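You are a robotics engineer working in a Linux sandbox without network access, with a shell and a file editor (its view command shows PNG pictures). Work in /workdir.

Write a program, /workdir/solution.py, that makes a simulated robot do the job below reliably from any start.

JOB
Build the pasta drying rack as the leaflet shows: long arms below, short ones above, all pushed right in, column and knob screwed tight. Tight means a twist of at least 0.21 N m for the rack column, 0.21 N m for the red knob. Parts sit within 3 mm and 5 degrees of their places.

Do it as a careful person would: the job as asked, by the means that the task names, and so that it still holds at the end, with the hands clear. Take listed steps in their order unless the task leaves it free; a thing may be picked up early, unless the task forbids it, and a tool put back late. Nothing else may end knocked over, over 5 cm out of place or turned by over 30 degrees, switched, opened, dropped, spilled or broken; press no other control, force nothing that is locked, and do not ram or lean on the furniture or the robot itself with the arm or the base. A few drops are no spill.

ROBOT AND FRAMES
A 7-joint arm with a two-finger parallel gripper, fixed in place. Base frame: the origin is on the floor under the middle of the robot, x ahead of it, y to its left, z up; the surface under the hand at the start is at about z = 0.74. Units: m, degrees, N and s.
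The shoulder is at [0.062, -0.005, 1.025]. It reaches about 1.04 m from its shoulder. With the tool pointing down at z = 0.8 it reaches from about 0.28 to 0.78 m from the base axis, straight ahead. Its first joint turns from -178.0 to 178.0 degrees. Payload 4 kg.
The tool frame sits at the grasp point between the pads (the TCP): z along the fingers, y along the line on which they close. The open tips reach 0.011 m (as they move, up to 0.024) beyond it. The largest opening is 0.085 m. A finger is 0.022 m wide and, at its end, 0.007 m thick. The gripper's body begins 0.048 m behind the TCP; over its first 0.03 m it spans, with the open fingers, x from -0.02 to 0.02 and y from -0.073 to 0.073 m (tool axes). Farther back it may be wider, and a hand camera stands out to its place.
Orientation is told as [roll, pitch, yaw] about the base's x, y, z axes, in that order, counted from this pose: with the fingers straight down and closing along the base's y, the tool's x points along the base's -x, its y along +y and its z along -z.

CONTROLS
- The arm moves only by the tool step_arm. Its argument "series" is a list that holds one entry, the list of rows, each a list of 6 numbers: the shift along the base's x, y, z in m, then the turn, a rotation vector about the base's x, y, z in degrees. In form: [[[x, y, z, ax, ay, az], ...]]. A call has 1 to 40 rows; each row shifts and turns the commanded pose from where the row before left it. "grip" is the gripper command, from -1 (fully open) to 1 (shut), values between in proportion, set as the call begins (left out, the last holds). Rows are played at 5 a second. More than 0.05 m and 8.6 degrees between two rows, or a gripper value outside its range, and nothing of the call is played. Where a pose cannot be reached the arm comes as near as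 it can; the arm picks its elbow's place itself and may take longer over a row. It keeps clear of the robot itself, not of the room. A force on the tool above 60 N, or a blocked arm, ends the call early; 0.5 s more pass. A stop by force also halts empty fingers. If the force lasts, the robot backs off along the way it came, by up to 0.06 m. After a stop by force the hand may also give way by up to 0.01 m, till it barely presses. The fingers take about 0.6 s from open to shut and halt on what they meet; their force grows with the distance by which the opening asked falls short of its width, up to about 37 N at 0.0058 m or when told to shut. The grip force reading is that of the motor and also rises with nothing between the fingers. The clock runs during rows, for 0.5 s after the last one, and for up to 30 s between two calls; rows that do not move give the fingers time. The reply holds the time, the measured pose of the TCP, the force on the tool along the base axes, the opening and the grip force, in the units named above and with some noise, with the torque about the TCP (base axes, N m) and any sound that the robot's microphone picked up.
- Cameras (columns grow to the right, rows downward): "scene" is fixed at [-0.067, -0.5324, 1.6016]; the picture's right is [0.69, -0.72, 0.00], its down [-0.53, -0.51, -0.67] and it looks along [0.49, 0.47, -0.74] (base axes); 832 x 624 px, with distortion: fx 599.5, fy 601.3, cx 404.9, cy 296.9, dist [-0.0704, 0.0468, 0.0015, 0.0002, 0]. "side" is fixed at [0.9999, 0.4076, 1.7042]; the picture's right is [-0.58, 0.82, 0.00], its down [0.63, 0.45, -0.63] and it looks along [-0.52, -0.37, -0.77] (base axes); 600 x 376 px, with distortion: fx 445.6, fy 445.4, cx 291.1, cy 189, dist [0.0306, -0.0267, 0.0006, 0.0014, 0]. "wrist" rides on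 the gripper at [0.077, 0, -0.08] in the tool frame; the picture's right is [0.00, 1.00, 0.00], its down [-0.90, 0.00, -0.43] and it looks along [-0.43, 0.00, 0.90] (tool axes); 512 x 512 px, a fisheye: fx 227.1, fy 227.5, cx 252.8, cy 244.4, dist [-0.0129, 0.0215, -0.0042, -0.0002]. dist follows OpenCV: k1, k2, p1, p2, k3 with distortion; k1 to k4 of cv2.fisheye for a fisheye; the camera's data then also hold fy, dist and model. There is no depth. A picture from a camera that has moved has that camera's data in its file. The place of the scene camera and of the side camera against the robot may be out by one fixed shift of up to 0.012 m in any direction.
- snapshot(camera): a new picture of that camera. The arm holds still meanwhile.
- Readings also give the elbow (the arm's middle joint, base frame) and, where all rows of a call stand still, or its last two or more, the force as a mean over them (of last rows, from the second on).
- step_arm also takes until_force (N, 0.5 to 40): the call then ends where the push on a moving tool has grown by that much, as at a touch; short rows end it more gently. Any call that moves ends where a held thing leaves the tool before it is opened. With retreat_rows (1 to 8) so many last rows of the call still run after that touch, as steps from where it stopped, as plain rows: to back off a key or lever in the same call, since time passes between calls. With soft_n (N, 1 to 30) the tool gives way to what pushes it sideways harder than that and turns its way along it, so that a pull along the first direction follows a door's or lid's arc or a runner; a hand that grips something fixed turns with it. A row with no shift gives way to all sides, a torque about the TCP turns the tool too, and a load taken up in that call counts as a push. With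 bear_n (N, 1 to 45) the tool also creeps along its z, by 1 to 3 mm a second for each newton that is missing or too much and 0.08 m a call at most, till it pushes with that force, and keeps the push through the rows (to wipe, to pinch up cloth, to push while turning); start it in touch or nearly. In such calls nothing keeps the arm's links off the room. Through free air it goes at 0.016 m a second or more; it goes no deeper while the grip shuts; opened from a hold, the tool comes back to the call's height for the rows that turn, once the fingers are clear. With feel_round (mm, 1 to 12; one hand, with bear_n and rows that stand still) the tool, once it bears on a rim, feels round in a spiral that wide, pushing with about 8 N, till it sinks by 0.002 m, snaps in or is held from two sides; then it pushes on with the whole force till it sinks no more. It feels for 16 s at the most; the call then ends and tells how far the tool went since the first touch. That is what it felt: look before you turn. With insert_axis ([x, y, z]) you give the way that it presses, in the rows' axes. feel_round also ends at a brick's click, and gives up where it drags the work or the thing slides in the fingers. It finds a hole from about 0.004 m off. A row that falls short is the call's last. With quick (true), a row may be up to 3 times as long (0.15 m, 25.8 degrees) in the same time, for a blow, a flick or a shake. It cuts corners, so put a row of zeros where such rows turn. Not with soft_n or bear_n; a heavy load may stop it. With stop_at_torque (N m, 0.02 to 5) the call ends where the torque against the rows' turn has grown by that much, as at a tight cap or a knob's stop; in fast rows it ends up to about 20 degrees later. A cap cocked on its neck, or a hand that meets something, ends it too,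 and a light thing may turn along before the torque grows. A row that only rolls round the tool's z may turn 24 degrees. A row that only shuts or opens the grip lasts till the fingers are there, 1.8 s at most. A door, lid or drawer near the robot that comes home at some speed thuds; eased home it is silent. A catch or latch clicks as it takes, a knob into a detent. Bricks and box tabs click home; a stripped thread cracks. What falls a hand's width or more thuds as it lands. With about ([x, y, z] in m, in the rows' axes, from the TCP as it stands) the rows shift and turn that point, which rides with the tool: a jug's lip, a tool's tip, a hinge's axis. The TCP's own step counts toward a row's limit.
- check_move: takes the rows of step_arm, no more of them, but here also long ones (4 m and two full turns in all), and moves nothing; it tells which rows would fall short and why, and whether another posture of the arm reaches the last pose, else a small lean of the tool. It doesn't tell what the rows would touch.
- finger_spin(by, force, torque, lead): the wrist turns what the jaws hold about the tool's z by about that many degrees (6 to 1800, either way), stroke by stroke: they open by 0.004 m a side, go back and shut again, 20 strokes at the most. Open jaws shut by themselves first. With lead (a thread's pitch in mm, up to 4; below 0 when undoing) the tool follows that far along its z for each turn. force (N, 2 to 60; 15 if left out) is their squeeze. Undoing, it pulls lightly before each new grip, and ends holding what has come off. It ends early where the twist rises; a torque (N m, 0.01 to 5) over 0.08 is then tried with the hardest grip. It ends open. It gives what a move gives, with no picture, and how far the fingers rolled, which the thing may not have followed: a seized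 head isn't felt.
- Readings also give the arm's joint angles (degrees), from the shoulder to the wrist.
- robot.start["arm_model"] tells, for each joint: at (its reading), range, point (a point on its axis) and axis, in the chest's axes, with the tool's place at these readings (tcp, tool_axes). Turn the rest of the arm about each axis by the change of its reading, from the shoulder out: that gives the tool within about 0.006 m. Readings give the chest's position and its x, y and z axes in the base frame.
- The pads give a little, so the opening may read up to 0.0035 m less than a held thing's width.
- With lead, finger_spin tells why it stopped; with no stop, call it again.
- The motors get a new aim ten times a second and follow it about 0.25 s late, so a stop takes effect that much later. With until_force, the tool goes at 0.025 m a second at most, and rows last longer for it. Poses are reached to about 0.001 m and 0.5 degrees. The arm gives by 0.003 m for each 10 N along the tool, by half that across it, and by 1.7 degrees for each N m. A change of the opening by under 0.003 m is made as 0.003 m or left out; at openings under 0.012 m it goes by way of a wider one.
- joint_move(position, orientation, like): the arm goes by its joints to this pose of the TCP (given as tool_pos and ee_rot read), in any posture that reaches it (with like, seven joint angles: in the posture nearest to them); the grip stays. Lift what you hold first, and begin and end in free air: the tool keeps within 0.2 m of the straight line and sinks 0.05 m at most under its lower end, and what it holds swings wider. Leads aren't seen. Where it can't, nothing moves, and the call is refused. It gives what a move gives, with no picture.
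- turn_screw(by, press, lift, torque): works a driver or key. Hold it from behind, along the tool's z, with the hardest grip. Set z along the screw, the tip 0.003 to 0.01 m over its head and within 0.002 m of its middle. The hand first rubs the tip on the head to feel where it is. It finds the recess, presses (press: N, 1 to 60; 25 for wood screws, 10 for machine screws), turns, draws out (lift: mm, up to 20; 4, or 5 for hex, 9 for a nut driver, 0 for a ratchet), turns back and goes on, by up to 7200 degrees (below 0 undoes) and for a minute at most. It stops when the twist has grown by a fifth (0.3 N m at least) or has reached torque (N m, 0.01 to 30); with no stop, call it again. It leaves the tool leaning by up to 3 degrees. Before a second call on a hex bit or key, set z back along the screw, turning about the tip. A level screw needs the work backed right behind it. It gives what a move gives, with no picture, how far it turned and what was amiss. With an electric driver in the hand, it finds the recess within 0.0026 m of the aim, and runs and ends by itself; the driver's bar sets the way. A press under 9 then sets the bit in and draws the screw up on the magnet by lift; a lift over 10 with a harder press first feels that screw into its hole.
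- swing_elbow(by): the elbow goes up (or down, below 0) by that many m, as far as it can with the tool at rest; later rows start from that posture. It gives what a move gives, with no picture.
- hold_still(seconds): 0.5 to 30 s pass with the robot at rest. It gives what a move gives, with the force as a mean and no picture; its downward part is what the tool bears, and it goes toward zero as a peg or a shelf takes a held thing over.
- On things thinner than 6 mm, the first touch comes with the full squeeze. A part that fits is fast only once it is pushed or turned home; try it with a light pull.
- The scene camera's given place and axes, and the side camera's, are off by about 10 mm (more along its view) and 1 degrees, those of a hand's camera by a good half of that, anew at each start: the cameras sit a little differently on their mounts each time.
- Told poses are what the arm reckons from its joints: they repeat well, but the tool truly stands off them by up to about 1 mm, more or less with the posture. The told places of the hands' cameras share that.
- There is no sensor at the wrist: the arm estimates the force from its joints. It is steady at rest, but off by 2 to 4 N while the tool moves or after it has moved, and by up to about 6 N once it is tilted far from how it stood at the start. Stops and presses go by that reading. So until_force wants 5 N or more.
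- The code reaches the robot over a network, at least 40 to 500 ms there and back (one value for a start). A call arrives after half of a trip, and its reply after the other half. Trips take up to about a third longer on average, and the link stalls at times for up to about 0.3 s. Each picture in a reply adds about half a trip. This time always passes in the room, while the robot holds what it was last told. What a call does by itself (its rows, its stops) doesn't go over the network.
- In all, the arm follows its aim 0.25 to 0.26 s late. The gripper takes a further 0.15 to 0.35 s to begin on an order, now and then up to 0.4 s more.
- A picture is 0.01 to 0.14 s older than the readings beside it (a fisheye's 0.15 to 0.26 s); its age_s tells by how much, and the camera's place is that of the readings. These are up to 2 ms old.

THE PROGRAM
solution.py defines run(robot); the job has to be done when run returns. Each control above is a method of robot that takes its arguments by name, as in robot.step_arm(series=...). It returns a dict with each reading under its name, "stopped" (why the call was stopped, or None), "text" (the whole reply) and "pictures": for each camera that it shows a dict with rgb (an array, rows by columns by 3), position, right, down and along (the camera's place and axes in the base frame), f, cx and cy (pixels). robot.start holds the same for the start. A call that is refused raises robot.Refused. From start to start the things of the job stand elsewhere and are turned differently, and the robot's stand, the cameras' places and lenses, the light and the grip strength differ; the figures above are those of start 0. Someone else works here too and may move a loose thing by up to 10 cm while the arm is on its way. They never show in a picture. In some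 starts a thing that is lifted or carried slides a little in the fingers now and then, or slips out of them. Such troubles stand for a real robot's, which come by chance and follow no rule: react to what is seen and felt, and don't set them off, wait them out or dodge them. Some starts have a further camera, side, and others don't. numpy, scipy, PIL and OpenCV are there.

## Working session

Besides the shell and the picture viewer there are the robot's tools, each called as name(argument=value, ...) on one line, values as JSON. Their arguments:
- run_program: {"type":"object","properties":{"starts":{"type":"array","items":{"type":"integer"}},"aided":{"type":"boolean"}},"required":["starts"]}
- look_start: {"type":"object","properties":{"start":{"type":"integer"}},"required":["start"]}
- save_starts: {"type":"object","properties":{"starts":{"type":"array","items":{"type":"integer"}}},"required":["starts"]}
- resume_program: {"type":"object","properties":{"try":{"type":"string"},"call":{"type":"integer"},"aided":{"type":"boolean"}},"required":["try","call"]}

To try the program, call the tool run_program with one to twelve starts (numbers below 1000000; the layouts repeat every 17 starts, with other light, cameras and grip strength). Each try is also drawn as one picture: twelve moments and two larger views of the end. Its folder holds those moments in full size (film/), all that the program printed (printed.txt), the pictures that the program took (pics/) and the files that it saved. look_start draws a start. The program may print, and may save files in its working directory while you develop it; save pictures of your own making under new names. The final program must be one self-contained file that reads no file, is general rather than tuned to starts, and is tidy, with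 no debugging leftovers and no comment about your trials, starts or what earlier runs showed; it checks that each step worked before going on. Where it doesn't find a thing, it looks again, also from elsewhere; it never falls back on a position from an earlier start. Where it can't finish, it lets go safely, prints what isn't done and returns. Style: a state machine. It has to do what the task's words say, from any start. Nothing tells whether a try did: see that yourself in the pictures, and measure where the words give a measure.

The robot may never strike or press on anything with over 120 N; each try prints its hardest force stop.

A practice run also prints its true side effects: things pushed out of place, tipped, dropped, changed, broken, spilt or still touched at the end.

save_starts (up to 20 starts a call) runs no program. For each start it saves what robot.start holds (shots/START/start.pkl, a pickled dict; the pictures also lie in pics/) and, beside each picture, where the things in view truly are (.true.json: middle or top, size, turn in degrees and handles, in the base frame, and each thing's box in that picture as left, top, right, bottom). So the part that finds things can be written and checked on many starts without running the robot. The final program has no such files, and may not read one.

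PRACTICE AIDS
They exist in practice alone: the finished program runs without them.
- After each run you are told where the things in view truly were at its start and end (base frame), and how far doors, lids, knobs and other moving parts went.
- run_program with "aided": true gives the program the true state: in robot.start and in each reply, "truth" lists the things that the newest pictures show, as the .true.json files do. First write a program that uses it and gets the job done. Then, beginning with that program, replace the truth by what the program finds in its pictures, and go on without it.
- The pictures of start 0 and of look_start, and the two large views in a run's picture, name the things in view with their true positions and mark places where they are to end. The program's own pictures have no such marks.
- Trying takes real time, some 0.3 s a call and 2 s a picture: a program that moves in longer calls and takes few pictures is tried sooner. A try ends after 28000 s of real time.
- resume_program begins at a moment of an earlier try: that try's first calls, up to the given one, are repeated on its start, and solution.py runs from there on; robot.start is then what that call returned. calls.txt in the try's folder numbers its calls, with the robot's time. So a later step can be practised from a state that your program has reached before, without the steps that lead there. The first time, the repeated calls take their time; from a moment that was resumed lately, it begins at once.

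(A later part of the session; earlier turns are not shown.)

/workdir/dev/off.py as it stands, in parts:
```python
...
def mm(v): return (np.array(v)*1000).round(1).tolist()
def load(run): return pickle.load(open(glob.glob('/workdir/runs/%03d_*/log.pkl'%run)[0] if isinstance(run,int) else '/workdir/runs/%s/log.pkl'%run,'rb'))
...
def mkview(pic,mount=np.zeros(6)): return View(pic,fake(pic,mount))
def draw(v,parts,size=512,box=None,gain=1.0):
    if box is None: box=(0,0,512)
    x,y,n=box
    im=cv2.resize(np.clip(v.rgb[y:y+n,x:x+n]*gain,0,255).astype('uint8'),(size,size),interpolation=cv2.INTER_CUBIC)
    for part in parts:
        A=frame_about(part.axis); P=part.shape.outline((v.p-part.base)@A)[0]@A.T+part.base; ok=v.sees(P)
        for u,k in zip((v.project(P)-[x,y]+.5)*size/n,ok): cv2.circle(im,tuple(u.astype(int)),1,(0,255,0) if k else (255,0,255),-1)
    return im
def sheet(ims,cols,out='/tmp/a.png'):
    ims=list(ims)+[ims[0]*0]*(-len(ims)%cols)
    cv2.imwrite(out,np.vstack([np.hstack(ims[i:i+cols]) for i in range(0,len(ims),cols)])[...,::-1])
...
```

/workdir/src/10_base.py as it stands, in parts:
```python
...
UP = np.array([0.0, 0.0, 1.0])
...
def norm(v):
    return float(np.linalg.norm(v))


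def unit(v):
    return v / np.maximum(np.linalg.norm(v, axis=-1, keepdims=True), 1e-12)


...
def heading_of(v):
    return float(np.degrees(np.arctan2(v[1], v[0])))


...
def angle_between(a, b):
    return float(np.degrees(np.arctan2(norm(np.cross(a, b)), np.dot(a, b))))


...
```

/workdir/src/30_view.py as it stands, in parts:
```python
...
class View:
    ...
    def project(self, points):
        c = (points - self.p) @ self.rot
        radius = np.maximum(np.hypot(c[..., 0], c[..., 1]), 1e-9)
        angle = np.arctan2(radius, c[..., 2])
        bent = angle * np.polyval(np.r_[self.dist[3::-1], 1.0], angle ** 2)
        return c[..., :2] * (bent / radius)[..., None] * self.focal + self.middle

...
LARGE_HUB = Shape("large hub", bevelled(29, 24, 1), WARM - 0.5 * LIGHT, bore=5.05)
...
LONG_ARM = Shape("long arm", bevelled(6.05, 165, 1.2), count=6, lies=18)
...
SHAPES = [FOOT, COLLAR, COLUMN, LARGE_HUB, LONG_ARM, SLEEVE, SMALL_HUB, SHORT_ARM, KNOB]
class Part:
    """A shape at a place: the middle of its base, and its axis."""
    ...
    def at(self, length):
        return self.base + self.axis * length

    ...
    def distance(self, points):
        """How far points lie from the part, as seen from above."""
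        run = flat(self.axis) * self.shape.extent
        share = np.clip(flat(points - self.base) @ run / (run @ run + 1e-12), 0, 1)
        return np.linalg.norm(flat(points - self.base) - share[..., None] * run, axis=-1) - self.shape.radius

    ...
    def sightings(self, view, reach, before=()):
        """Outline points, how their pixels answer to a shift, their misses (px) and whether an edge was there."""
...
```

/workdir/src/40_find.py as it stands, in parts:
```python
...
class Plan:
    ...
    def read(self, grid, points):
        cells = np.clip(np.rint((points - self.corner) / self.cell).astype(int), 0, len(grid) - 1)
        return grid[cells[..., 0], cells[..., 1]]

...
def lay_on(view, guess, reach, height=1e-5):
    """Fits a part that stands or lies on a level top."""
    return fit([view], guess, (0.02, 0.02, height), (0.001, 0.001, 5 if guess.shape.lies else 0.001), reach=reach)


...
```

```bash
cd /workdir && sed -n '/^386 /,/^399 /p' runs/021_start7/trace.txt | cut -c1-330; python3 - <<'E'
import sys; sys.path.insert(0,'/workdir/dev')
exec(open('/workdir/dev/off.py').read())
log=load('021_start7')
for i,p in enumerate(log):
    if p['call']>145 and p['call']<402 and p['cam']=='scene':
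        print(i,p['call'],[(t['name'][:6],mm(np.array(t['centre'])-[.487,.221,.74]),t['yaw'],t['tilt']) for t in p['truth'] if t['name']=='large hub' or (t['name']=='long rack arm' and t['centre'][1]<0.4 and t['centre'][2]<0.85)], sum(t['name']=='long rack arm' and t['centre'][2]>0.85 for t in p['truth']))
E
```

```text
386 step_arm {'series': (1, [0.0, 0.0, 0.0, 0.0, 0.0, 0.0]), 'grip': -0.6000000000000001} -> t 896.3 [0.4878, 0.1421, 0.9635] [0.6, 42.1, -89.3] F [0.4, 1.7, 0.9] T [-0.19, 0.44, -0.05] op 0.0679 0.1 q [-25, 30, -24, 103, -36, 59, 116] 
387 step_arm {'series': (40, [-46.8, -95.3, 158.2, 66.7, 168.5, -214.8])} -> t 905.8 [0.4411, 0.0469, 1.1217] [48.7, -10.7, -27.7] F [1.1, 1.4, 1.6] T [-0.14, 0.21, -0.02] op 0.0679 0.1 q [-26, -2, 5, 115, -53, 71, -152] 
388 step_arm {'series': (16, [-6.0, -7.9, -316.3, 54.4, 65.9, -63.2])} -> t 909.8 [0.4345, 0.0392, 0.8053] [0.0, 49.9, -130.0] F [2.2, 0.2, 2.0] T [-0.06, 0.34, -0.1] op 0.0679 0.1 q [-27, 46, 8, 141, -102, 57, -172] 
389 snapshot {'camera': 'wrist'}  pic 81
#  seen [0.8, -0.9, -0.0] 0.93
390 step_arm {'series': (3, [0.8, -0.9, -10.0, -0.0, 0.0, 0.0])} -> t 911.6 [0.4358, 0.0379, 0.7955] [0.0, 49.9, -129.9] F [0.9, 0.9, 2.3] T [-0.09, 0.28, -0.04] op 0.0679 0.1 q [-27, 48, 8, 141, -103, 57, -171] 
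391 step_arm {'series': (6, [0.0, 0.0, -30.0, 0.0, 0.0, 0.0]), 'until_force': 12} -> t 914.0 [0.4357, 0.0384, 0.766] [0.0, 49.9, -130.0] F [0.5, -0.3, 2.6] T [-0.22, 0.56, -0.03] op 0.0679 0.2 q [-27, 54, 8, 140, -107, 59, -165] 
392 step_arm {'series': (1, [0.0, 0.0, 0.0, 0.0, 0.0, 0.0]), 'grip': 1.0} -> t 915.8 [0.4359, 0.0384, 0.7652] [0.0, 49.9, -129.9] F [0.7, 0.8, 2.1] T [-0.34, 0.39, -0.11] op 0.0476 42.8 q [-27, 55, 8, 140, -107, 59, -165] 
#  gripped 0.0476 [0.5, 0.7, -0.5] [0.72 0.55 2.34]
393 step_arm {'series': (5, [0.0, 0.0, 40.0, 0.0, 0.0, 0.0])} -> t 917.6 [0.4359, 0.0381, 0.8055] [0.0, 50.0, -129.9] F [1.0, 0.5, -0.9] T [0.05, 0.22, -0.18] op 0.0476 42.8 q [-27, 46, 8, 141, -102, 57, -173] 
# CKPT STATE stack t 917.6
#    route 21 -10.8
394 step_arm {'series': (40, [-72.6, 253.9, 244.3, -102.1, -60.2, 258.2])} -> t 921.4 [0.4028, 0.0155, 1.0438] [44.1, 14.5, -43.6] F [1.3, -0.2, 1.7] T [-0.06, 0.2, -0.11] op 0.0254 2.6 q [-30, 5, 8, 121, -49, 72, -168] heard: thud | stopped in row 12: the held thing left the tool; the commanded pose is now the measured one
# TROUBLE a move was stopped: stopped in row 12: the held thing left the tool; the commanded pose is now the measured one
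# CKPT STATE stack t 921.4
395 step_arm {'series': (36, [-1.5, 253.7, 6.4, -49.4, -13.3, 210.5])} -> t 929.5 [0.4012, 0.2694, 1.051] [0.0, 49.9, 149.8] F [0.4, 1.6, -0.9] T [-0.19, -0.01, -0.26] op 0.0 34.5 q [45, 25, -35, 101, 59, 88, -130] 
# TROUBLE the small hub slipped out of the fingers
# CKPT STATE search t 929.5
# CKPT dropped at [0.401 0.269 1.051] t 929.5
396 step_arm {'series': (1, [0.0, 0.0, 0.0, 0.0, 0.0, 0.0]), 'grip': -1.0} -> t 931.4 [0.4012, 0.2694, 1.0509] [0.0, 49.9, 149.8] F [0.3, 1.6, -0.7] T [-0.19, -0.01, -0.26] op 0.0846 0.1 q [45, 25, -35, 101, 59, 88, -130] 
397 step_arm {'series': (11, [-13.6, 76.3, -60.4, 41.3, 28.4, -48.1])} -> t 934.4 [0.3873, 0.3457, 0.9904] [0.0, -0.1, 100.1] F [0.8, 0.3, 0.5] T [-0.08, 0.24, -0.29] op 0.0846 0.0 q [24, 30, -36, 83, 18, 73, -142] 
398 swing_elbow {'by': 0.3} -> t 935.7 [0.3876, 0.3457, 0.9902] [0.0, -0.1, 100.1] F [1.1, -0.6, -0.4] T [0.23, 0.11, -0.11] op 0.0846 0.0 q [27, 29, -31, 83, 15, 72, -139] out of reach, approached as far as the arm can: row 1
399 snapshot {'camera': 'wrist'}  pic 82
28 157 [('large ', [0.0, 0.0, 162.0], -151.0, 0)] 1
33 179 [('large ', [0.0, 0.0, 162.0], -87.0, 2)] 2
38 201 [('large ', [0.0, 0.0, 162.0], -27.0, 2)] 3
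41 211 [('large ', [0.0, 0.0, 162.0], -25.0, 2)] 3
46 237 [('large ', [0.0, 0.0, 162.0], -24.0, 2)] 3
51 257 [('large ', [0.0, 0.0, 162.0], 33.0, 2)] 4
56 277 [('large ', [0.0, 0.0, 163.0], 45.0, 2), ('long r', [97.0, -50.0, 27.0], 68.0, 105)] 4
59 287 [('large ', [0.0, 0.0, 162.0], 49.0, 2), ('long r', [97.0, -50.0, 27.0], 68.0, 105)] 4
64 314 [('large ', [0.0, 0.0, 162.0], 50.0, 2), ('long r', [97.0, -50.0, 27.0], 68.0, 105)] 4
67 323 [('large ', [0.0, 0.0, 162.0], 52.0, 2), ('long r', [97.0, -50.0, 27.0], 68.0, 105)] 4
72 348 [('large ', [0.0, 0.0, 162.0], 91.0, 2), ('long r', [97.0, -50.0, 27.0], 68.0, 105)] 5
75 356 [('large ', [0.0, 0.0, 162.0], 93.0, 2), ('long r', [97.0, -50.0, 27.0], 68.0, 105)] 5
```

View /workdir/runs/021_start7/film.png

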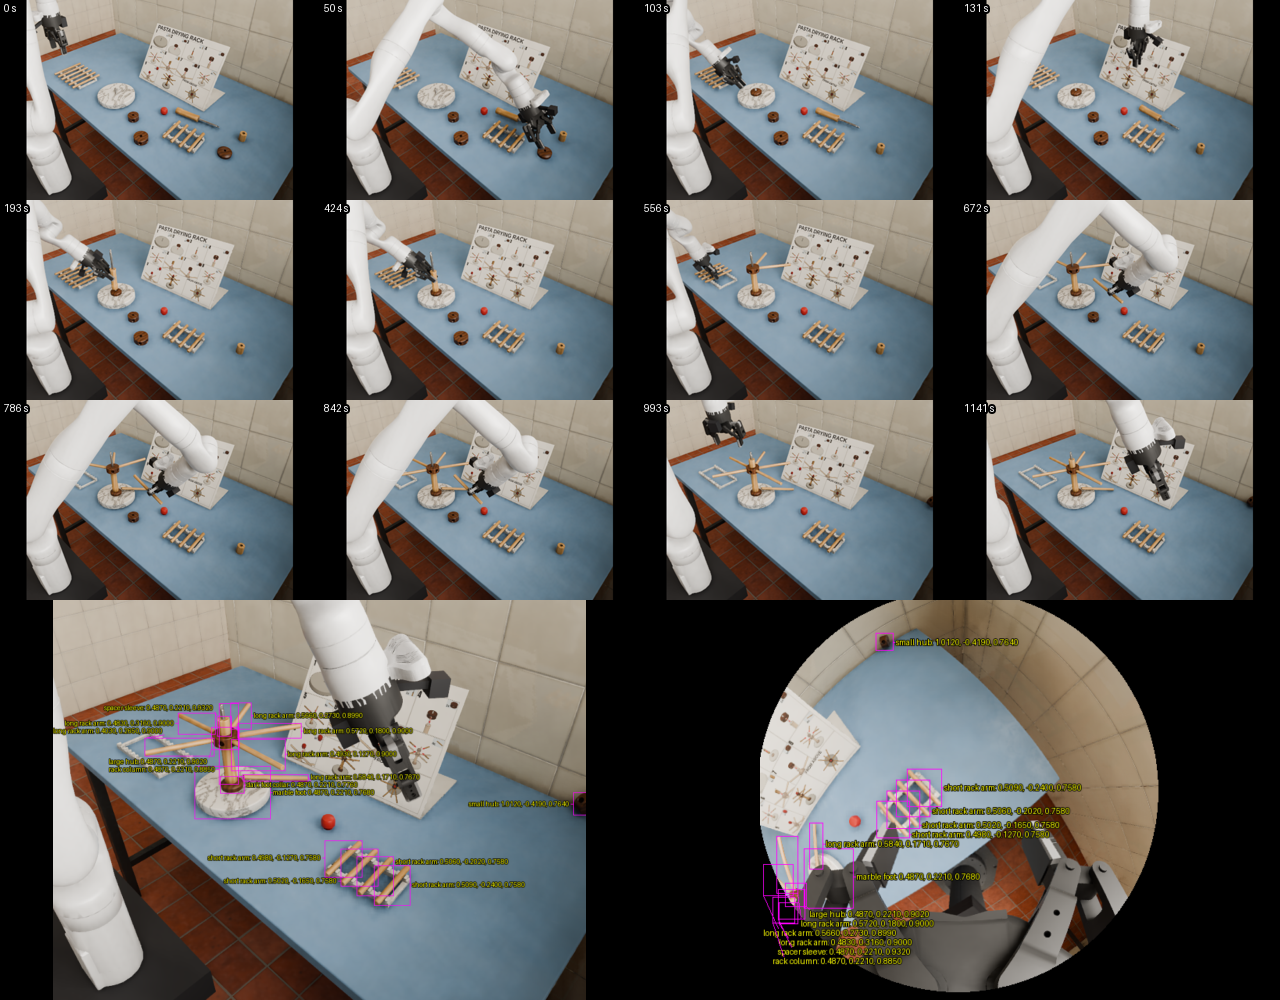

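```bash
cd /workdir && cat >> dev/off.py <<'E'
def P(t): return Part(SHAPES[t[0]],t[1],t[2])
def lview(p): return mkview(p,p['mount'])
def bycall(log,c): return [p for p in log if p['call']==c][0]
def crop(v,point,n,parts=(),size=400,gain=1.0):
    u=v.project(point); x,y=np.clip((u-n/2).astype(int),0,512-n); return draw(v,parts,size,(x,y,n),gain)
E
python3 - <<'E'
exec(open('/workdir/dev/off.py').read())
log=load('021_start7')
ims=[]
for c in (156,200,256,276):
    p=bycall(log,c); v=lview(p); ims.append(draw(v,[P(p['load'])],400))
for c in (159,203,259,279):
    p=bycall(log,c); v=lview(p); hub=[P(t) for t in p['rack'] if SHAPES[t[0]] is LARGE_HUB][0]
    ims.append(crop(v,P(p['load']).top,200,[P(p['load']),hub],gain=1.3))
for c in (156,200,256,276):
    p=bycall(log,c); v=lview(p); hub=[P(t) for t in p['rack'] if SHAPES[t[0]] is LARGE_HUB][0]
    ims.append(crop(v,hub.centre,100,[],gain=1.6))
sheet(ims,4)
E
```

```text
(no output)
```

View /tmp/a.png

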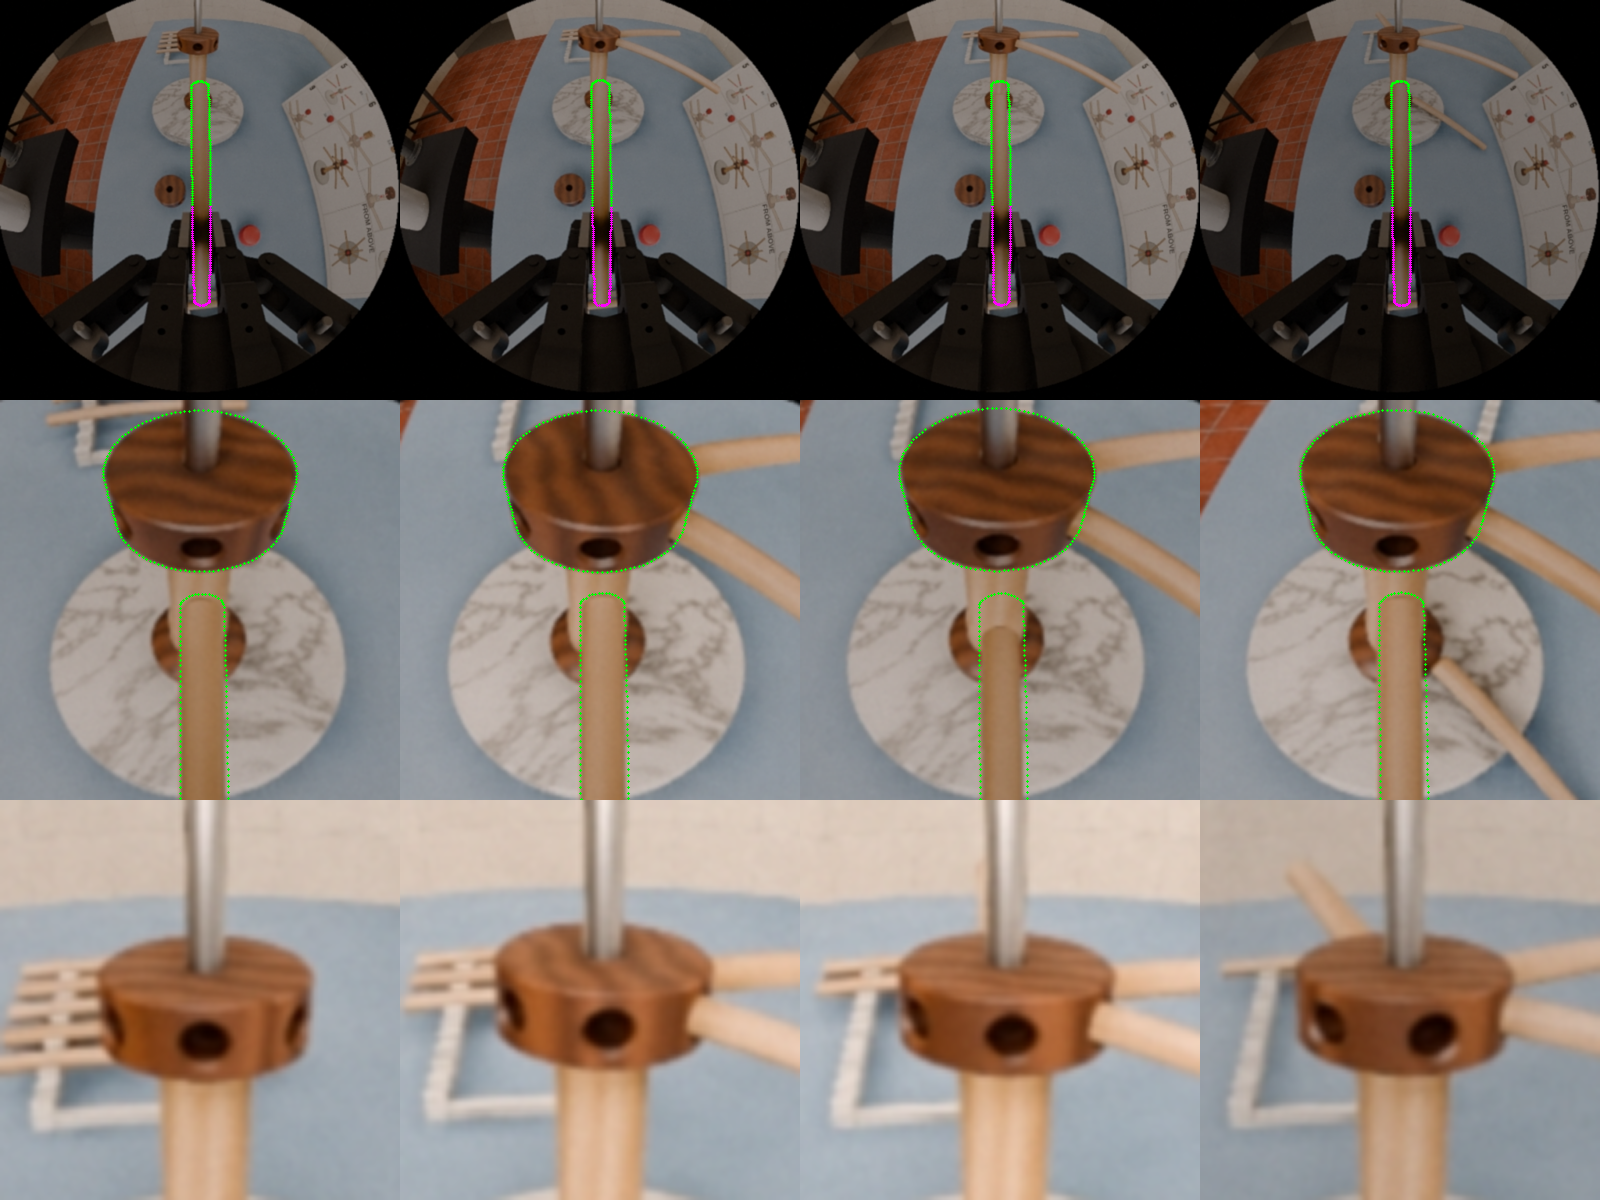

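```bash
cd /workdir && python3 - <<'E'
exec(open('/workdir/dev/off.py').read())
log=load('021_start7')
for p in log:
    if p['cam']=='wrist' and p['load'] and SHAPES[p['load'][0]] is LONG_ARM:
        h=P(p['load']); t=min((t for t in p['truth'] if t['name']=='long rack arm'),key=lambda t:norm(t['centre']-h.centre))
        A=np.column_stack([h.axis,unit(np.cross(UP,h.axis)),np.cross(h.axis,unit(np.cross(UP,h.axis)))])
        hub=[t for t in p['truth'] if t['name']=='large hub']; H=[P(t) for t in p['rack'] if SHAPES[t[0]] is LARGE_HUB][0]
        print(p['call'],'true-est (along,lat,up)',mm((t['centre']-h.centre)@A),'tilt',t['tilt'],round(angle_between(h.axis,UP),1),'yaw',t['yaw'],round(heading_of(h.axis),1),t['foot_top_z'], 'hub',hub and (mm(hub[0]['centre']-H.centre),hub[0]['yaw']%60,hub[0]['tilt'],hub[0]['foot_top_z']))
E
```

```text
156 true-est (along,lat,up) [0.2, -0.1, -0.2] tilt 68 68.1 yaw 180.0 89.9 [0.866, 0.938] hub ([0.6, 0.9, 0.3], 29.0, 0, [0.89, 0.914])
159 true-est (along,lat,up) [0.3, -0.2, 0.2] tilt 90 90.0 yaw 179.0 88.8 [0.896, 0.909] hub ([0.6, 0.9, 0.3], 29.0, 0, [0.89, 0.914])
178 true-est (along,lat,up) [1.0, -0.0, -1.1] tilt 69 68.1 yaw -180.0 90.0 [0.865, 0.936] hub ([0.6, 0.9, 0.3], 33.0, 2, [0.889, 0.916])
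181 true-est (along,lat,up) [-0.1, 0.1, -1.4] tilt 91 90.0 yaw -177.0 92.9 [0.894, 0.908] hub ([0.6, 0.9, 0.3], 33.0, 2, [0.889, 0.916])
200 true-est (along,lat,up) [2.9, -0.3, -2.1] tilt 111 68.2 yaw 0.0 90.2 [0.865, 0.935] hub ([0.6, 0.9, 0.3], 33.0, 2, [0.889, 0.916])
203 true-est (along,lat,up) [2.7, 0.2, -1.6] tilt 89 89.8 yaw 3.0 93.0 [0.894, 0.908] hub ([0.6, 0.9, 0.3], 33.0, 2, [0.889, 0.916])
210 true-est (along,lat,up) [3.3, -0.6, -1.7] tilt 112 67.6 yaw 0.0 90.3 [0.865, 0.937] hub ([0.6, 0.9, 0.3], 35.0, 2, [0.889, 0.916])
213 true-est (along,lat,up) [3.1, -0.7, -0.8] tilt 89 90.0 yaw 4.0 94.7 [0.893, 0.908] hub ([0.6, 0.9, 0.3], 35.0, 2, [0.889, 0.916])
236 true-est (along,lat,up) [2.2, 0.0, -0.5] tilt 112 68.0 yaw 0.0 90.3 [0.865, 0.937] hub ([0.6, 0.9, 0.3], 36.0, 2, [0.889, 0.916])
239 true-est (along,lat,up) [2.5, -0.5, -0.1] tilt 90 89.9 yaw 6.0 95.9 [0.896, 0.908] hub ([0.6, 0.9, 0.3], 36.0, 2, [0.889, 0.916])
256 true-est (along,lat,up) [1.8, 0.0, -6.9] tilt 102 68.0 yaw 0.0 90.1 [0.873, 0.919] hub ([0.6, 0.9, 0.3], 33.0, 2, [0.889, 0.916])
259 true-est (along,lat,up) [1.5, -0.5, -6.8] tilt 80 90.0 yaw 3.0 92.8 [0.875, 0.915] hub ([0.6, 0.9, 0.3], 33.0, 2, [0.889, 0.916])
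276 true-est (along,lat,up) [2.1, 0.4, -2.4] tilt 111 68.1 yaw 0.0 90.1 [0.865, 0.935] hub ([0.6, 0.9, 1.3], 45.0, 2, [0.889, 0.916])
279 true-est (along,lat,up) [2.2, -0.0, -2.0] tilt 89 89.6 yaw 15.0 104.9 [0.893, 0.907] hub ([0.6, 0.9, 1.3], 45.0, 2, [0.889, 0.916])
286 true-est (along,lat,up) [2.6, 0.2, -1.8] tilt 111 67.8 yaw 1.0 90.6 [0.865, 0.936] hub ([0.6, 0.9, 0.3], 49.0, 2, [0.889, 0.916])
289 true-est (along,lat,up) [1.8, -0.1, -1.7] tilt 89 89.8 yaw 19.0 108.8 [0.893, 0.908] hub ([0.6, 0.9, 0.3], 49.0, 2, [0.889, 0.916])
313 true-est (along,lat,up) [1.5, -0.0, -1.4] tilt 112 68.0 yaw 0.0 90.0 [0.865, 0.938] hub ([0.6, 0.9, 0.3], 50.0, 2, [0.889, 0.916])
316 true-est (along,lat,up) [1.8, -0.4, -0.4] tilt 90 89.9 yaw 20.0 109.9 [0.895, 0.907] hub ([0.6, 0.9, 0.3], 50.0, 2, [0.889, 0.916])
322 true-est (along,lat,up) [2.5, -0.0, -0.8] tilt 112 67.4 yaw 0.0 90.5 [0.865, 0.939] hub ([0.6, 0.9, 0.3], 52.0, 2, [0.889, 0.916])
325 true-est (along,lat,up) [2.5, 0.1, -0.6] tilt 90 90.3 yaw 22.0 112.0 [0.895, 0.908] hub ([0.6, 0.9, 0.3], 52.0, 2, [0.889, 0.916])
347 true-est (along,lat,up) [2.6, -0.1, -0.7] tilt 112 67.9 yaw 0.0 90.0 [0.865, 0.938] hub ([0.6, 0.9, 0.3], 31.0, 2, [0.889, 0.916])
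350 true-est (along,lat,up) [2.5, -0.2, -1.4] tilt 90 90.0 yaw 1.0 91.1 [0.895, 0.908] hub ([0.6, 0.9, 0.3], 31.0, 2, [0.889, 0.916])
355 true-est (along,lat,up) [2.5, 0.5, -1.4] tilt 112 67.5 yaw 0.0 90.3 [0.866, 0.939] hub ([0.6, 0.9, 0.3], 33.0, 2, [0.889, 0.915])
358 true-est (along,lat,up) [2.4, -0.2, -0.5] tilt 90 89.7 yaw 3.0 93.3 [0.896, 0.908] hub ([0.6, 0.9, 0.3], 33.0, 2, [0.889, 0.915])
```

```bash
cd /workdir && sed -n '/^170 /,/^178 /p;/^190 /,/^206 /p' runs/021_start7/trace.txt | cut -c1-270 | sed 's/step_arm//; s/series//'; python3 - <<'E'
exec(open('/workdir/dev/off.py').read())
log=load('021_start7')
ims=[]
for c in (150,172,193,272):
    p=bycall(log,c); v=lview(p); arms=[P(t) for t in p['loose'] if SHAPES[t[0]] is LONG_ARM]; a=min(arms,key=lambda a:a.distance(np.array(p['tool_pos'])))
    s=lay_on(v,a,16); t=min((t for t in p['truth'] if t['name']=='long rack arm'),key=lambda t:norm(t['centre']-s.centre))
    print(c,mm(s.centre),t['centre'],t['yaw'],heading_of(s.axis), p['tool_pos'],p['ee_rot'])
    ims.append(crop(v,s.centre,300,[s],gain=1.2))
sheet(ims,4)
E
```

```text
170  {'': (1, [0.0, 0.0, 0.0, 0.0, 0.0, 0.0]), 'grip': 0.48} -> t 509.4 [0.6408, 0.1387, 0.9685] [-0.1, 19.8, -28.0] F [0.3, 1.2, 1.1] T [-0.03, 0.12, -0.15] op 0.0238 0.0 q [5, 61, -14, 24, -1, 111, 138] 
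171  {'': (12, [-166.5, 330.2, -154.0, -0.0, -0.1, 29.6])} -> t 512.6 [0.4745, 0.469, 0.8144] [0.0, 19.9, 1.8] F [1.2, 0.3, 0.4] T [0.0, 0.36, -0.17] op 0.0238 0.1 q [38, 71, -18, 32, 3, 93, 135] 
172 snapshot {'camera': 'wrist'}  pic 31
#  seen [1.1, -0.4, -0.0] 0.88
173  {'': (3, [1.1, -0.8, -10.0, 0.0, 0.0, -0.9])} -> t 514.5 [0.4758, 0.4682, 0.8048] [0.0, 19.9, 0.8] F [0.9, -0.5, 1.1] T [0.16, 0.09, -0.04] op 0.0238 0.0 q [38, 71, -18, 33, 3, 91, 135] 
174  {'': (6, [0.0, 0.0, -30.0, 0.0, 0.0, 0.0]), 'until_force': 12} -> t 516.9 [0.4761, 0.4677, 0.7745] [0.0, 19.9, 0.8] F [0.7, -0.6, 2.8] T [-0.07, -0.02, -0.1] op 0.0238 0.1 q [38, 73, -18, 34, 3, 88, 135] 
175  {'': (1, [0.0, 0.0, 0.0, 0.0, 0.0, 0.0]), 'grip': 1.0} -> t 518.5 [0.4761, 0.4677, 0.7746] [0.0, 19.9, 0.8] F [0.7, -0.6, 2.7] T [-0.06, -0.01, -0.06] op 0.0121 42.2 q [38, 73, -18, 34, 3, 88, 135] 
#  gripped 0.0121 [0.5, -0.8, 0.7] [ 0.66 -0.63  2.73]
176  {'': (5, [0.0, 0.0, 40.0, 0.0, 0.0, 0.0])} -> t 520.2 [0.4761, 0.468, 0.8145] [0.0, 19.9, 0.8] F [0.4, 0.0, -1.4] T [0.06, 0.13, -0.11] op 0.0121 42.5 q [38, 71, -18, 32, 3, 92, 135] 
# CKPT STATE plug t 520.2
177  {'': (24, [10.8, -504.8, 94.7, 23.9, 18.1, -88.2])} -> t 525.9 [0.486, -0.0368, 0.9084] [-0.1, 41.8, -90.0] F [1.3, 1.6, 1.2] T [-0.2, 0.35, 0.07] op 0.0121 42.7 q [-35, 39, -9, 94, -33, 72, 135] 
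178 snapshot {'camera': 'wrist'}  pic 32
190  {'': (1, [0.0, 0.0, 0.0, 0.0, 0.0, 0.0]), 'grip': 0.48} -> t 543.8 [0.6417, 0.1375, 0.9688] [0.0, 19.8, -28.1] F [0.9, 0.8, -0.5] T [0.2, 0.14, -0.17] op 0.0238 0.1 q [5, 61, -14, 24, -1, 111, 138] 
191  {'': (27, [-214.6, 368.0, -154.9, -10.4, -39.4, -145.4])} -> t 550.1 [0.4278, 0.5058, 0.8144] [-0.2, 20.1, -179.1] F [1.6, -0.4, 0.0] T [0.01, 0.19, -0.19] op 0.0238 0.1 q [76, 51, 26, 79, -4, 42, -57] 
192 swing_elbow {'by': 0.3} -> t 551.5 [0.4278, 0.506, 0.8147] [-0.2, 20.1, -179.1] F [1.3, -0.1, 0.2] T [0.04, 0.37, -0.12] op 0.0238 0.0 q [72, 50, 18, 79, 5, 42, -64] out of reach, approached as far as the arm can: row 1
193 snapshot {'camera': 'wrist'}  pic 36
#  seen [0.4, -1.2, -0.0] 0.9
194  {'': (3, [-0.6, -0.7, -10.8, -0.2, 0.1, -0.3])} -> t 553.5 [0.4265, 0.505, 0.8036] [0.2, 19.7, -179.0] F [1.3, 0.0, 0.6] T [-0.03, 0.27, -0.22] op 0.0238 0.1 q [72, 51, 18, 79, 5, 42, -64] 
195  {'': (6, [0.0, 0.0, -30.0, 0.0, 0.0, 0.0]), 'until_force': 12} -> t 555.9 [0.4271, 0.5049, 0.7738] [0.2, 19.7, -179.0] F [1.2, -0.3, 0.8] T [0.15, 0.17, -0.08] op 0.0238 0.0 q [72, 54, 18, 80, 4, 38, -65] 
196  {'': (1, [0.0, 0.0, 0.0, 0.0, 0.0, 0.0]), 'grip': 1.0} -> t 557.4 [0.427, 0.5049, 0.7738] [0.2, 19.8, -179.0] F [1.2, -0.1, 0.8] T [0.12, 0.16, -0.08] op 0.0121 42.5 q [72, 54, 18, 80, 4, 38, -65] 
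#  gripped 0.0121 [-0.2, -0.4, -0.1] [ 1.22 -0.18  0.78]
197  {'': (5, [0.0, 0.0, 40.0, 0.0, 0.0, 0.0])} -> t 559.2 [0.4268, 0.5053, 0.8137] [0.2, 19.7, -179.0] F [0.5, 0.4, -1.1] T [-0.02, -0.01, -0.12] op 0.0121 43.1 q [72, 50, 18, 79, 5, 43, -64] 
# CKPT STATE plug t 559.2
198  {'': (32, [59.2, -541.4, 93.9, 44.5, 5.6, 76.4])} -> t 566.8 [0.4854, -0.0361, 0.9069] [0.5, 41.6, -89.6] F [0.8, 0.2, 0.5] T [-0.03, 0.08, -0.14] op 0.0121 42.7 q [-47, 42, -27, 95, -22, 66, 126] 
199 swing_elbow {'by': 0.3} -> t 568.1 [0.4857, -0.0364, 0.907] [0.5, 41.6, -89.6] F [1.6, 0.6, 1.1] T [-0.16, 0.15, 0.02] op 0.0121 43.0 q [-42, 40, -20, 95, -27, 68, 130] out of reach, approached as far as the arm can: row 1
200 snapshot {'camera': 'wrist'}  pic 37
#  foot [-0.8, 0.5, -0.0] 0.81
201 snapshot {'camera': 'scene'}  pic 38
#  hub [-0.1, 0.9, -0.1] 0.86 station 270 azimuth 273.0
202  {'': (5, [8.8, 102.4, 10.7, -21.8, -0.2, 2.8])} -> t 570.8 [0.4945, 0.0666, 0.9186] [0.2, 20.0, -86.9] F [0.3, -0.9, 0.0] T [0.15, 0.15, 0.01] op 0.0121 42.9 q [-16, 28, -16, 100, -15, 56, 104] 
203 snapshot {'camera': 'wrist'}  pic 39
#  in hand [-0.4, 0.8, -3.3] 0.67
#  hub near [0.0, -0.9, -0.0] 0.76
204  {'': (3, [-0.8, 16.0, 0.0, -0.0, -0.0, 0.0])} -> t 572.7 [0.4936, 0.0822, 0.9183] [-0.3, 19.7, -87.0] F [1.5, -0.5, -0.4] T [0.11, 0.31, -0.31] op 0.0121 42.9 q [-14, 28, -16, 100, -15, 55, 102] 
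205  {'': (3, [0.2, -0.1, -0.3, -0.0, 0.0, 0.0])} -> t 574.1 [0.4936, 0.0821, 0.9182] [-0.3, 19.7, -87.0] F [1.4, -0.6, -0.3] T [0.13, 0.29, -0.31] op 0.0121 43.0 q [-14, 28, -16, 100, -15, 55, 102] 
# CKPT before socket t 574.1
206  {'': (8, [-1.1, 21.0, 0.0, 0.0, 0.0, 0.0]), 'until_force': 9} -> t 575.7 [0.4944, 0.0837, 0.9187] [-0.3, 19.4, -87.3] F [0.8, -0.8, 0.3] T [0.04, 0.28, -0.1] op 0.0121 42.3 q [-14, 28, -16, 100, -14, 55, 101] stopped in row 4: the force on the tool ch
150 [452.5, 430.4, 757.7] [0.453, 0.431, 0.758] -89.0 0.8219659764108951 [0.4742, 0.4284, 0.8145] [0.2, 20.1, 1.0]
172 [452.2, 468.2, 757.7] [0.452, 0.469, 0.758] -89.0 0.7631350019674332 [0.4745, 0.469, 0.8144] [0.0, 19.9, 1.8]
193 [450.7, 505.6, 757.7] [0.452, 0.507, 0.758] -89.0 0.6758482706388574 [0.4278, 0.506, 0.8147] [-0.2, 20.1, -179.1]Traceback (most recent call last):
  File "<stdin>", line 5, in <module>
  File "<string>", line 37, in bycall
IndexError: list index out of range
```

View /tmp/a.png

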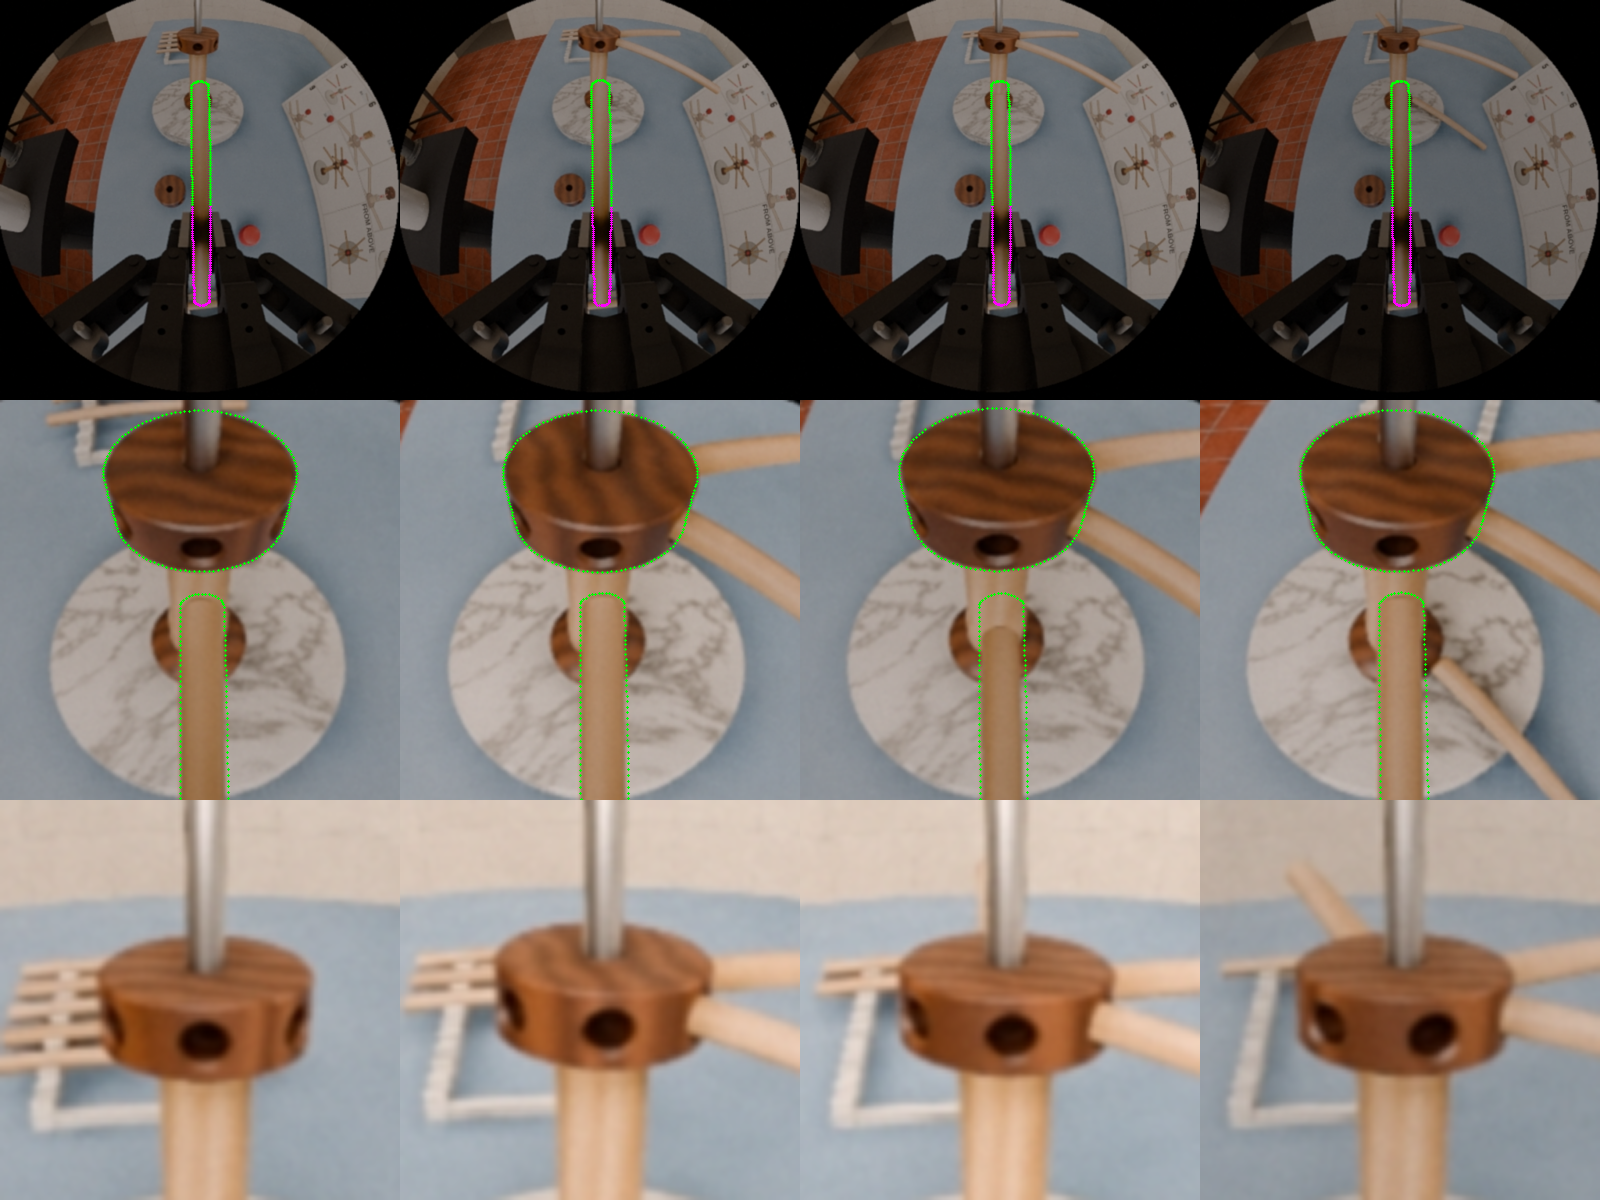

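```bash
cd /workdir && python3 - <<'E'
exec(open('/workdir/dev/off.py').read())
log=load('021_start7')
ims=[]
for c in (156,203,259):
    p=bycall(log,c); v=lview(p); h=P(p['load'])
    ims.append(crop(v,h.at(0.035),170,[],size=450,gain=2.0))
    print(v.project(h.base), v.project(h.at(0.065)), v.project(h.top))
sheet(ims,3)
E
```

```text
[257.948 385.592] [257.634 289.927] [255.512 108.106]
[257.817 385.773] [257.613 289.784] [255.664 106.418]
[257.607 385.929] [257.261 290.251] [255.192 107.599]
```

View /tmp/a.png

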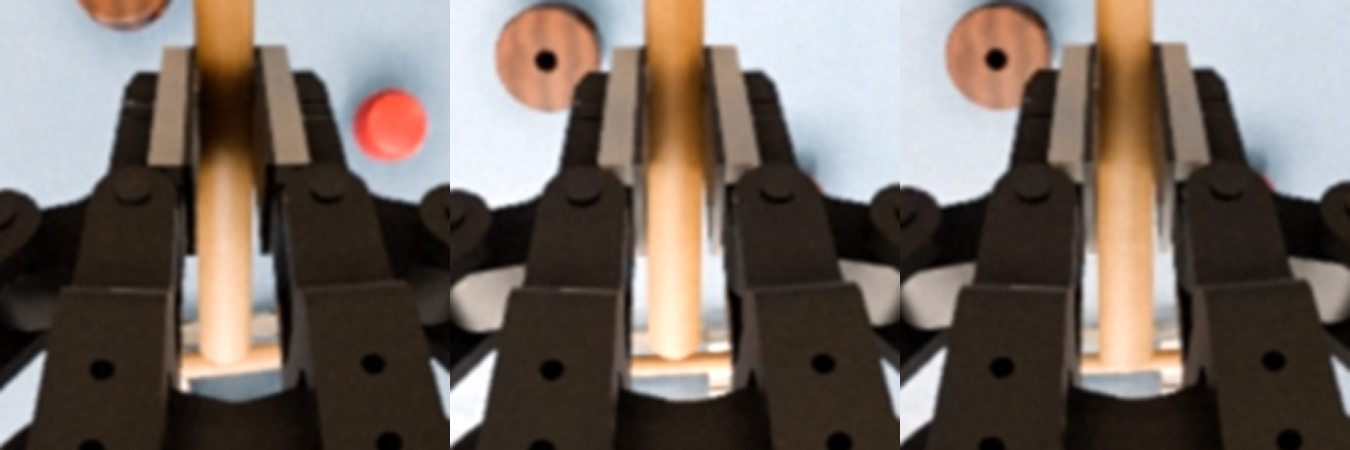

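```bash
cd /workdir && python3 - <<'E'
exec(open('/workdir/dev/off.py').read())
log=load('021_start7')
ims=[];i2=[]
for c in (150,172,193,269):
    p=bycall(log,c); v=lview(p); arms=[P(t) for t in p['loose'] if SHAPES[t[0]] is LONG_ARM]; a=min(arms,key=lambda a:a.distance(np.array(p['tool_pos'])))
    s=lay_on(v,a,16); t=min((t for t in p['truth'] if t['name']=='long rack arm'),key=lambda t:norm(t['centre']-s.centre))
    pts,sl,ms,seen=s.sightings(v,2); u=(pts-s.base)@s.axis
    print(c,mm(s.centre),t['centre'],'ends',ms[u<0.0005].round(1),ms[u>0.1645].round(1),'sides',[round(ms[(u>a)&(u<a+0.02)&seen].mean(),2) for a in np.arange(0.002,0.15,0.02)])
    ims.append(crop(v,s.centre,260,[s],gain=1.2))
sheet(ims,4)
E
```

```text
150 [452.5, 430.4, 757.7] [0.453, 0.431, 0.758] ends [-0.1 -0.   0.   0.2  0.2  0.2  0.  -0.2 -0.2 -0.3 -0.4] [-0.6 -0.6 -0.8 -0.7] sides [np.float64(-0.08), np.float64(0.52), np.float64(0.26), np.float64(0.6), np.float64(0.47), np.float64(0.24), np.float64(0.59), np.float64(-0.12)]
172 [452.2, 468.2, 757.7] [0.452, 0.469, 0.758] ends [-0.1 -0.   0.1  0.1  0.  -0.  -0.  -0.   0.  -0.  -0. ] [-1.  -1.1 -1.2 -1.1 -1.1 -1.2 -1.4 -1.3 -1.3] sides [np.float64(-0.1), np.float64(0.67), np.float64(-0.18), np.float64(-0.09), np.float64(-0.16), np.float64(0.04), np.float64(0.33), np.float64(-0.14)]
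193 [450.7, 505.6, 757.7] [0.452, 0.507, 0.758] ends [-0.7 -0.7 -0.7 -0.6 -0.6 -0.6 -0.7 -0.7 -0.7] [-0.1 -0.1 -0.1  0.1  0.  -0.  -0.  -0.1 -0.3 -0.4 -0.3] sides [np.float64(0.01), np.float64(0.4), np.float64(-0.23), np.float64(-0.11), np.float64(-0.07), np.float64(-0.1), np.float64(0.61), np.float64(-0.08)]
269 [450.1, 581.7, 757.7] [0.451, 0.583, 0.758] ends [-0.4 -0.4 -0.3 -0.3 -0.4 -0.4 -0.5 -0.6 -0.5] [-0.2 -0.1 -0.   0.  -0.2 -0.5 -0.5 -0.4 -0.2 -0.2 -0.2] sides [np.float64(0.17), np.float64(0.76), np.float64(-0.11), np.float64(-0.07), np.float64(-0.11), np.float64(-0.13), np.float64(0.46), np.float64(-0.2)]
```

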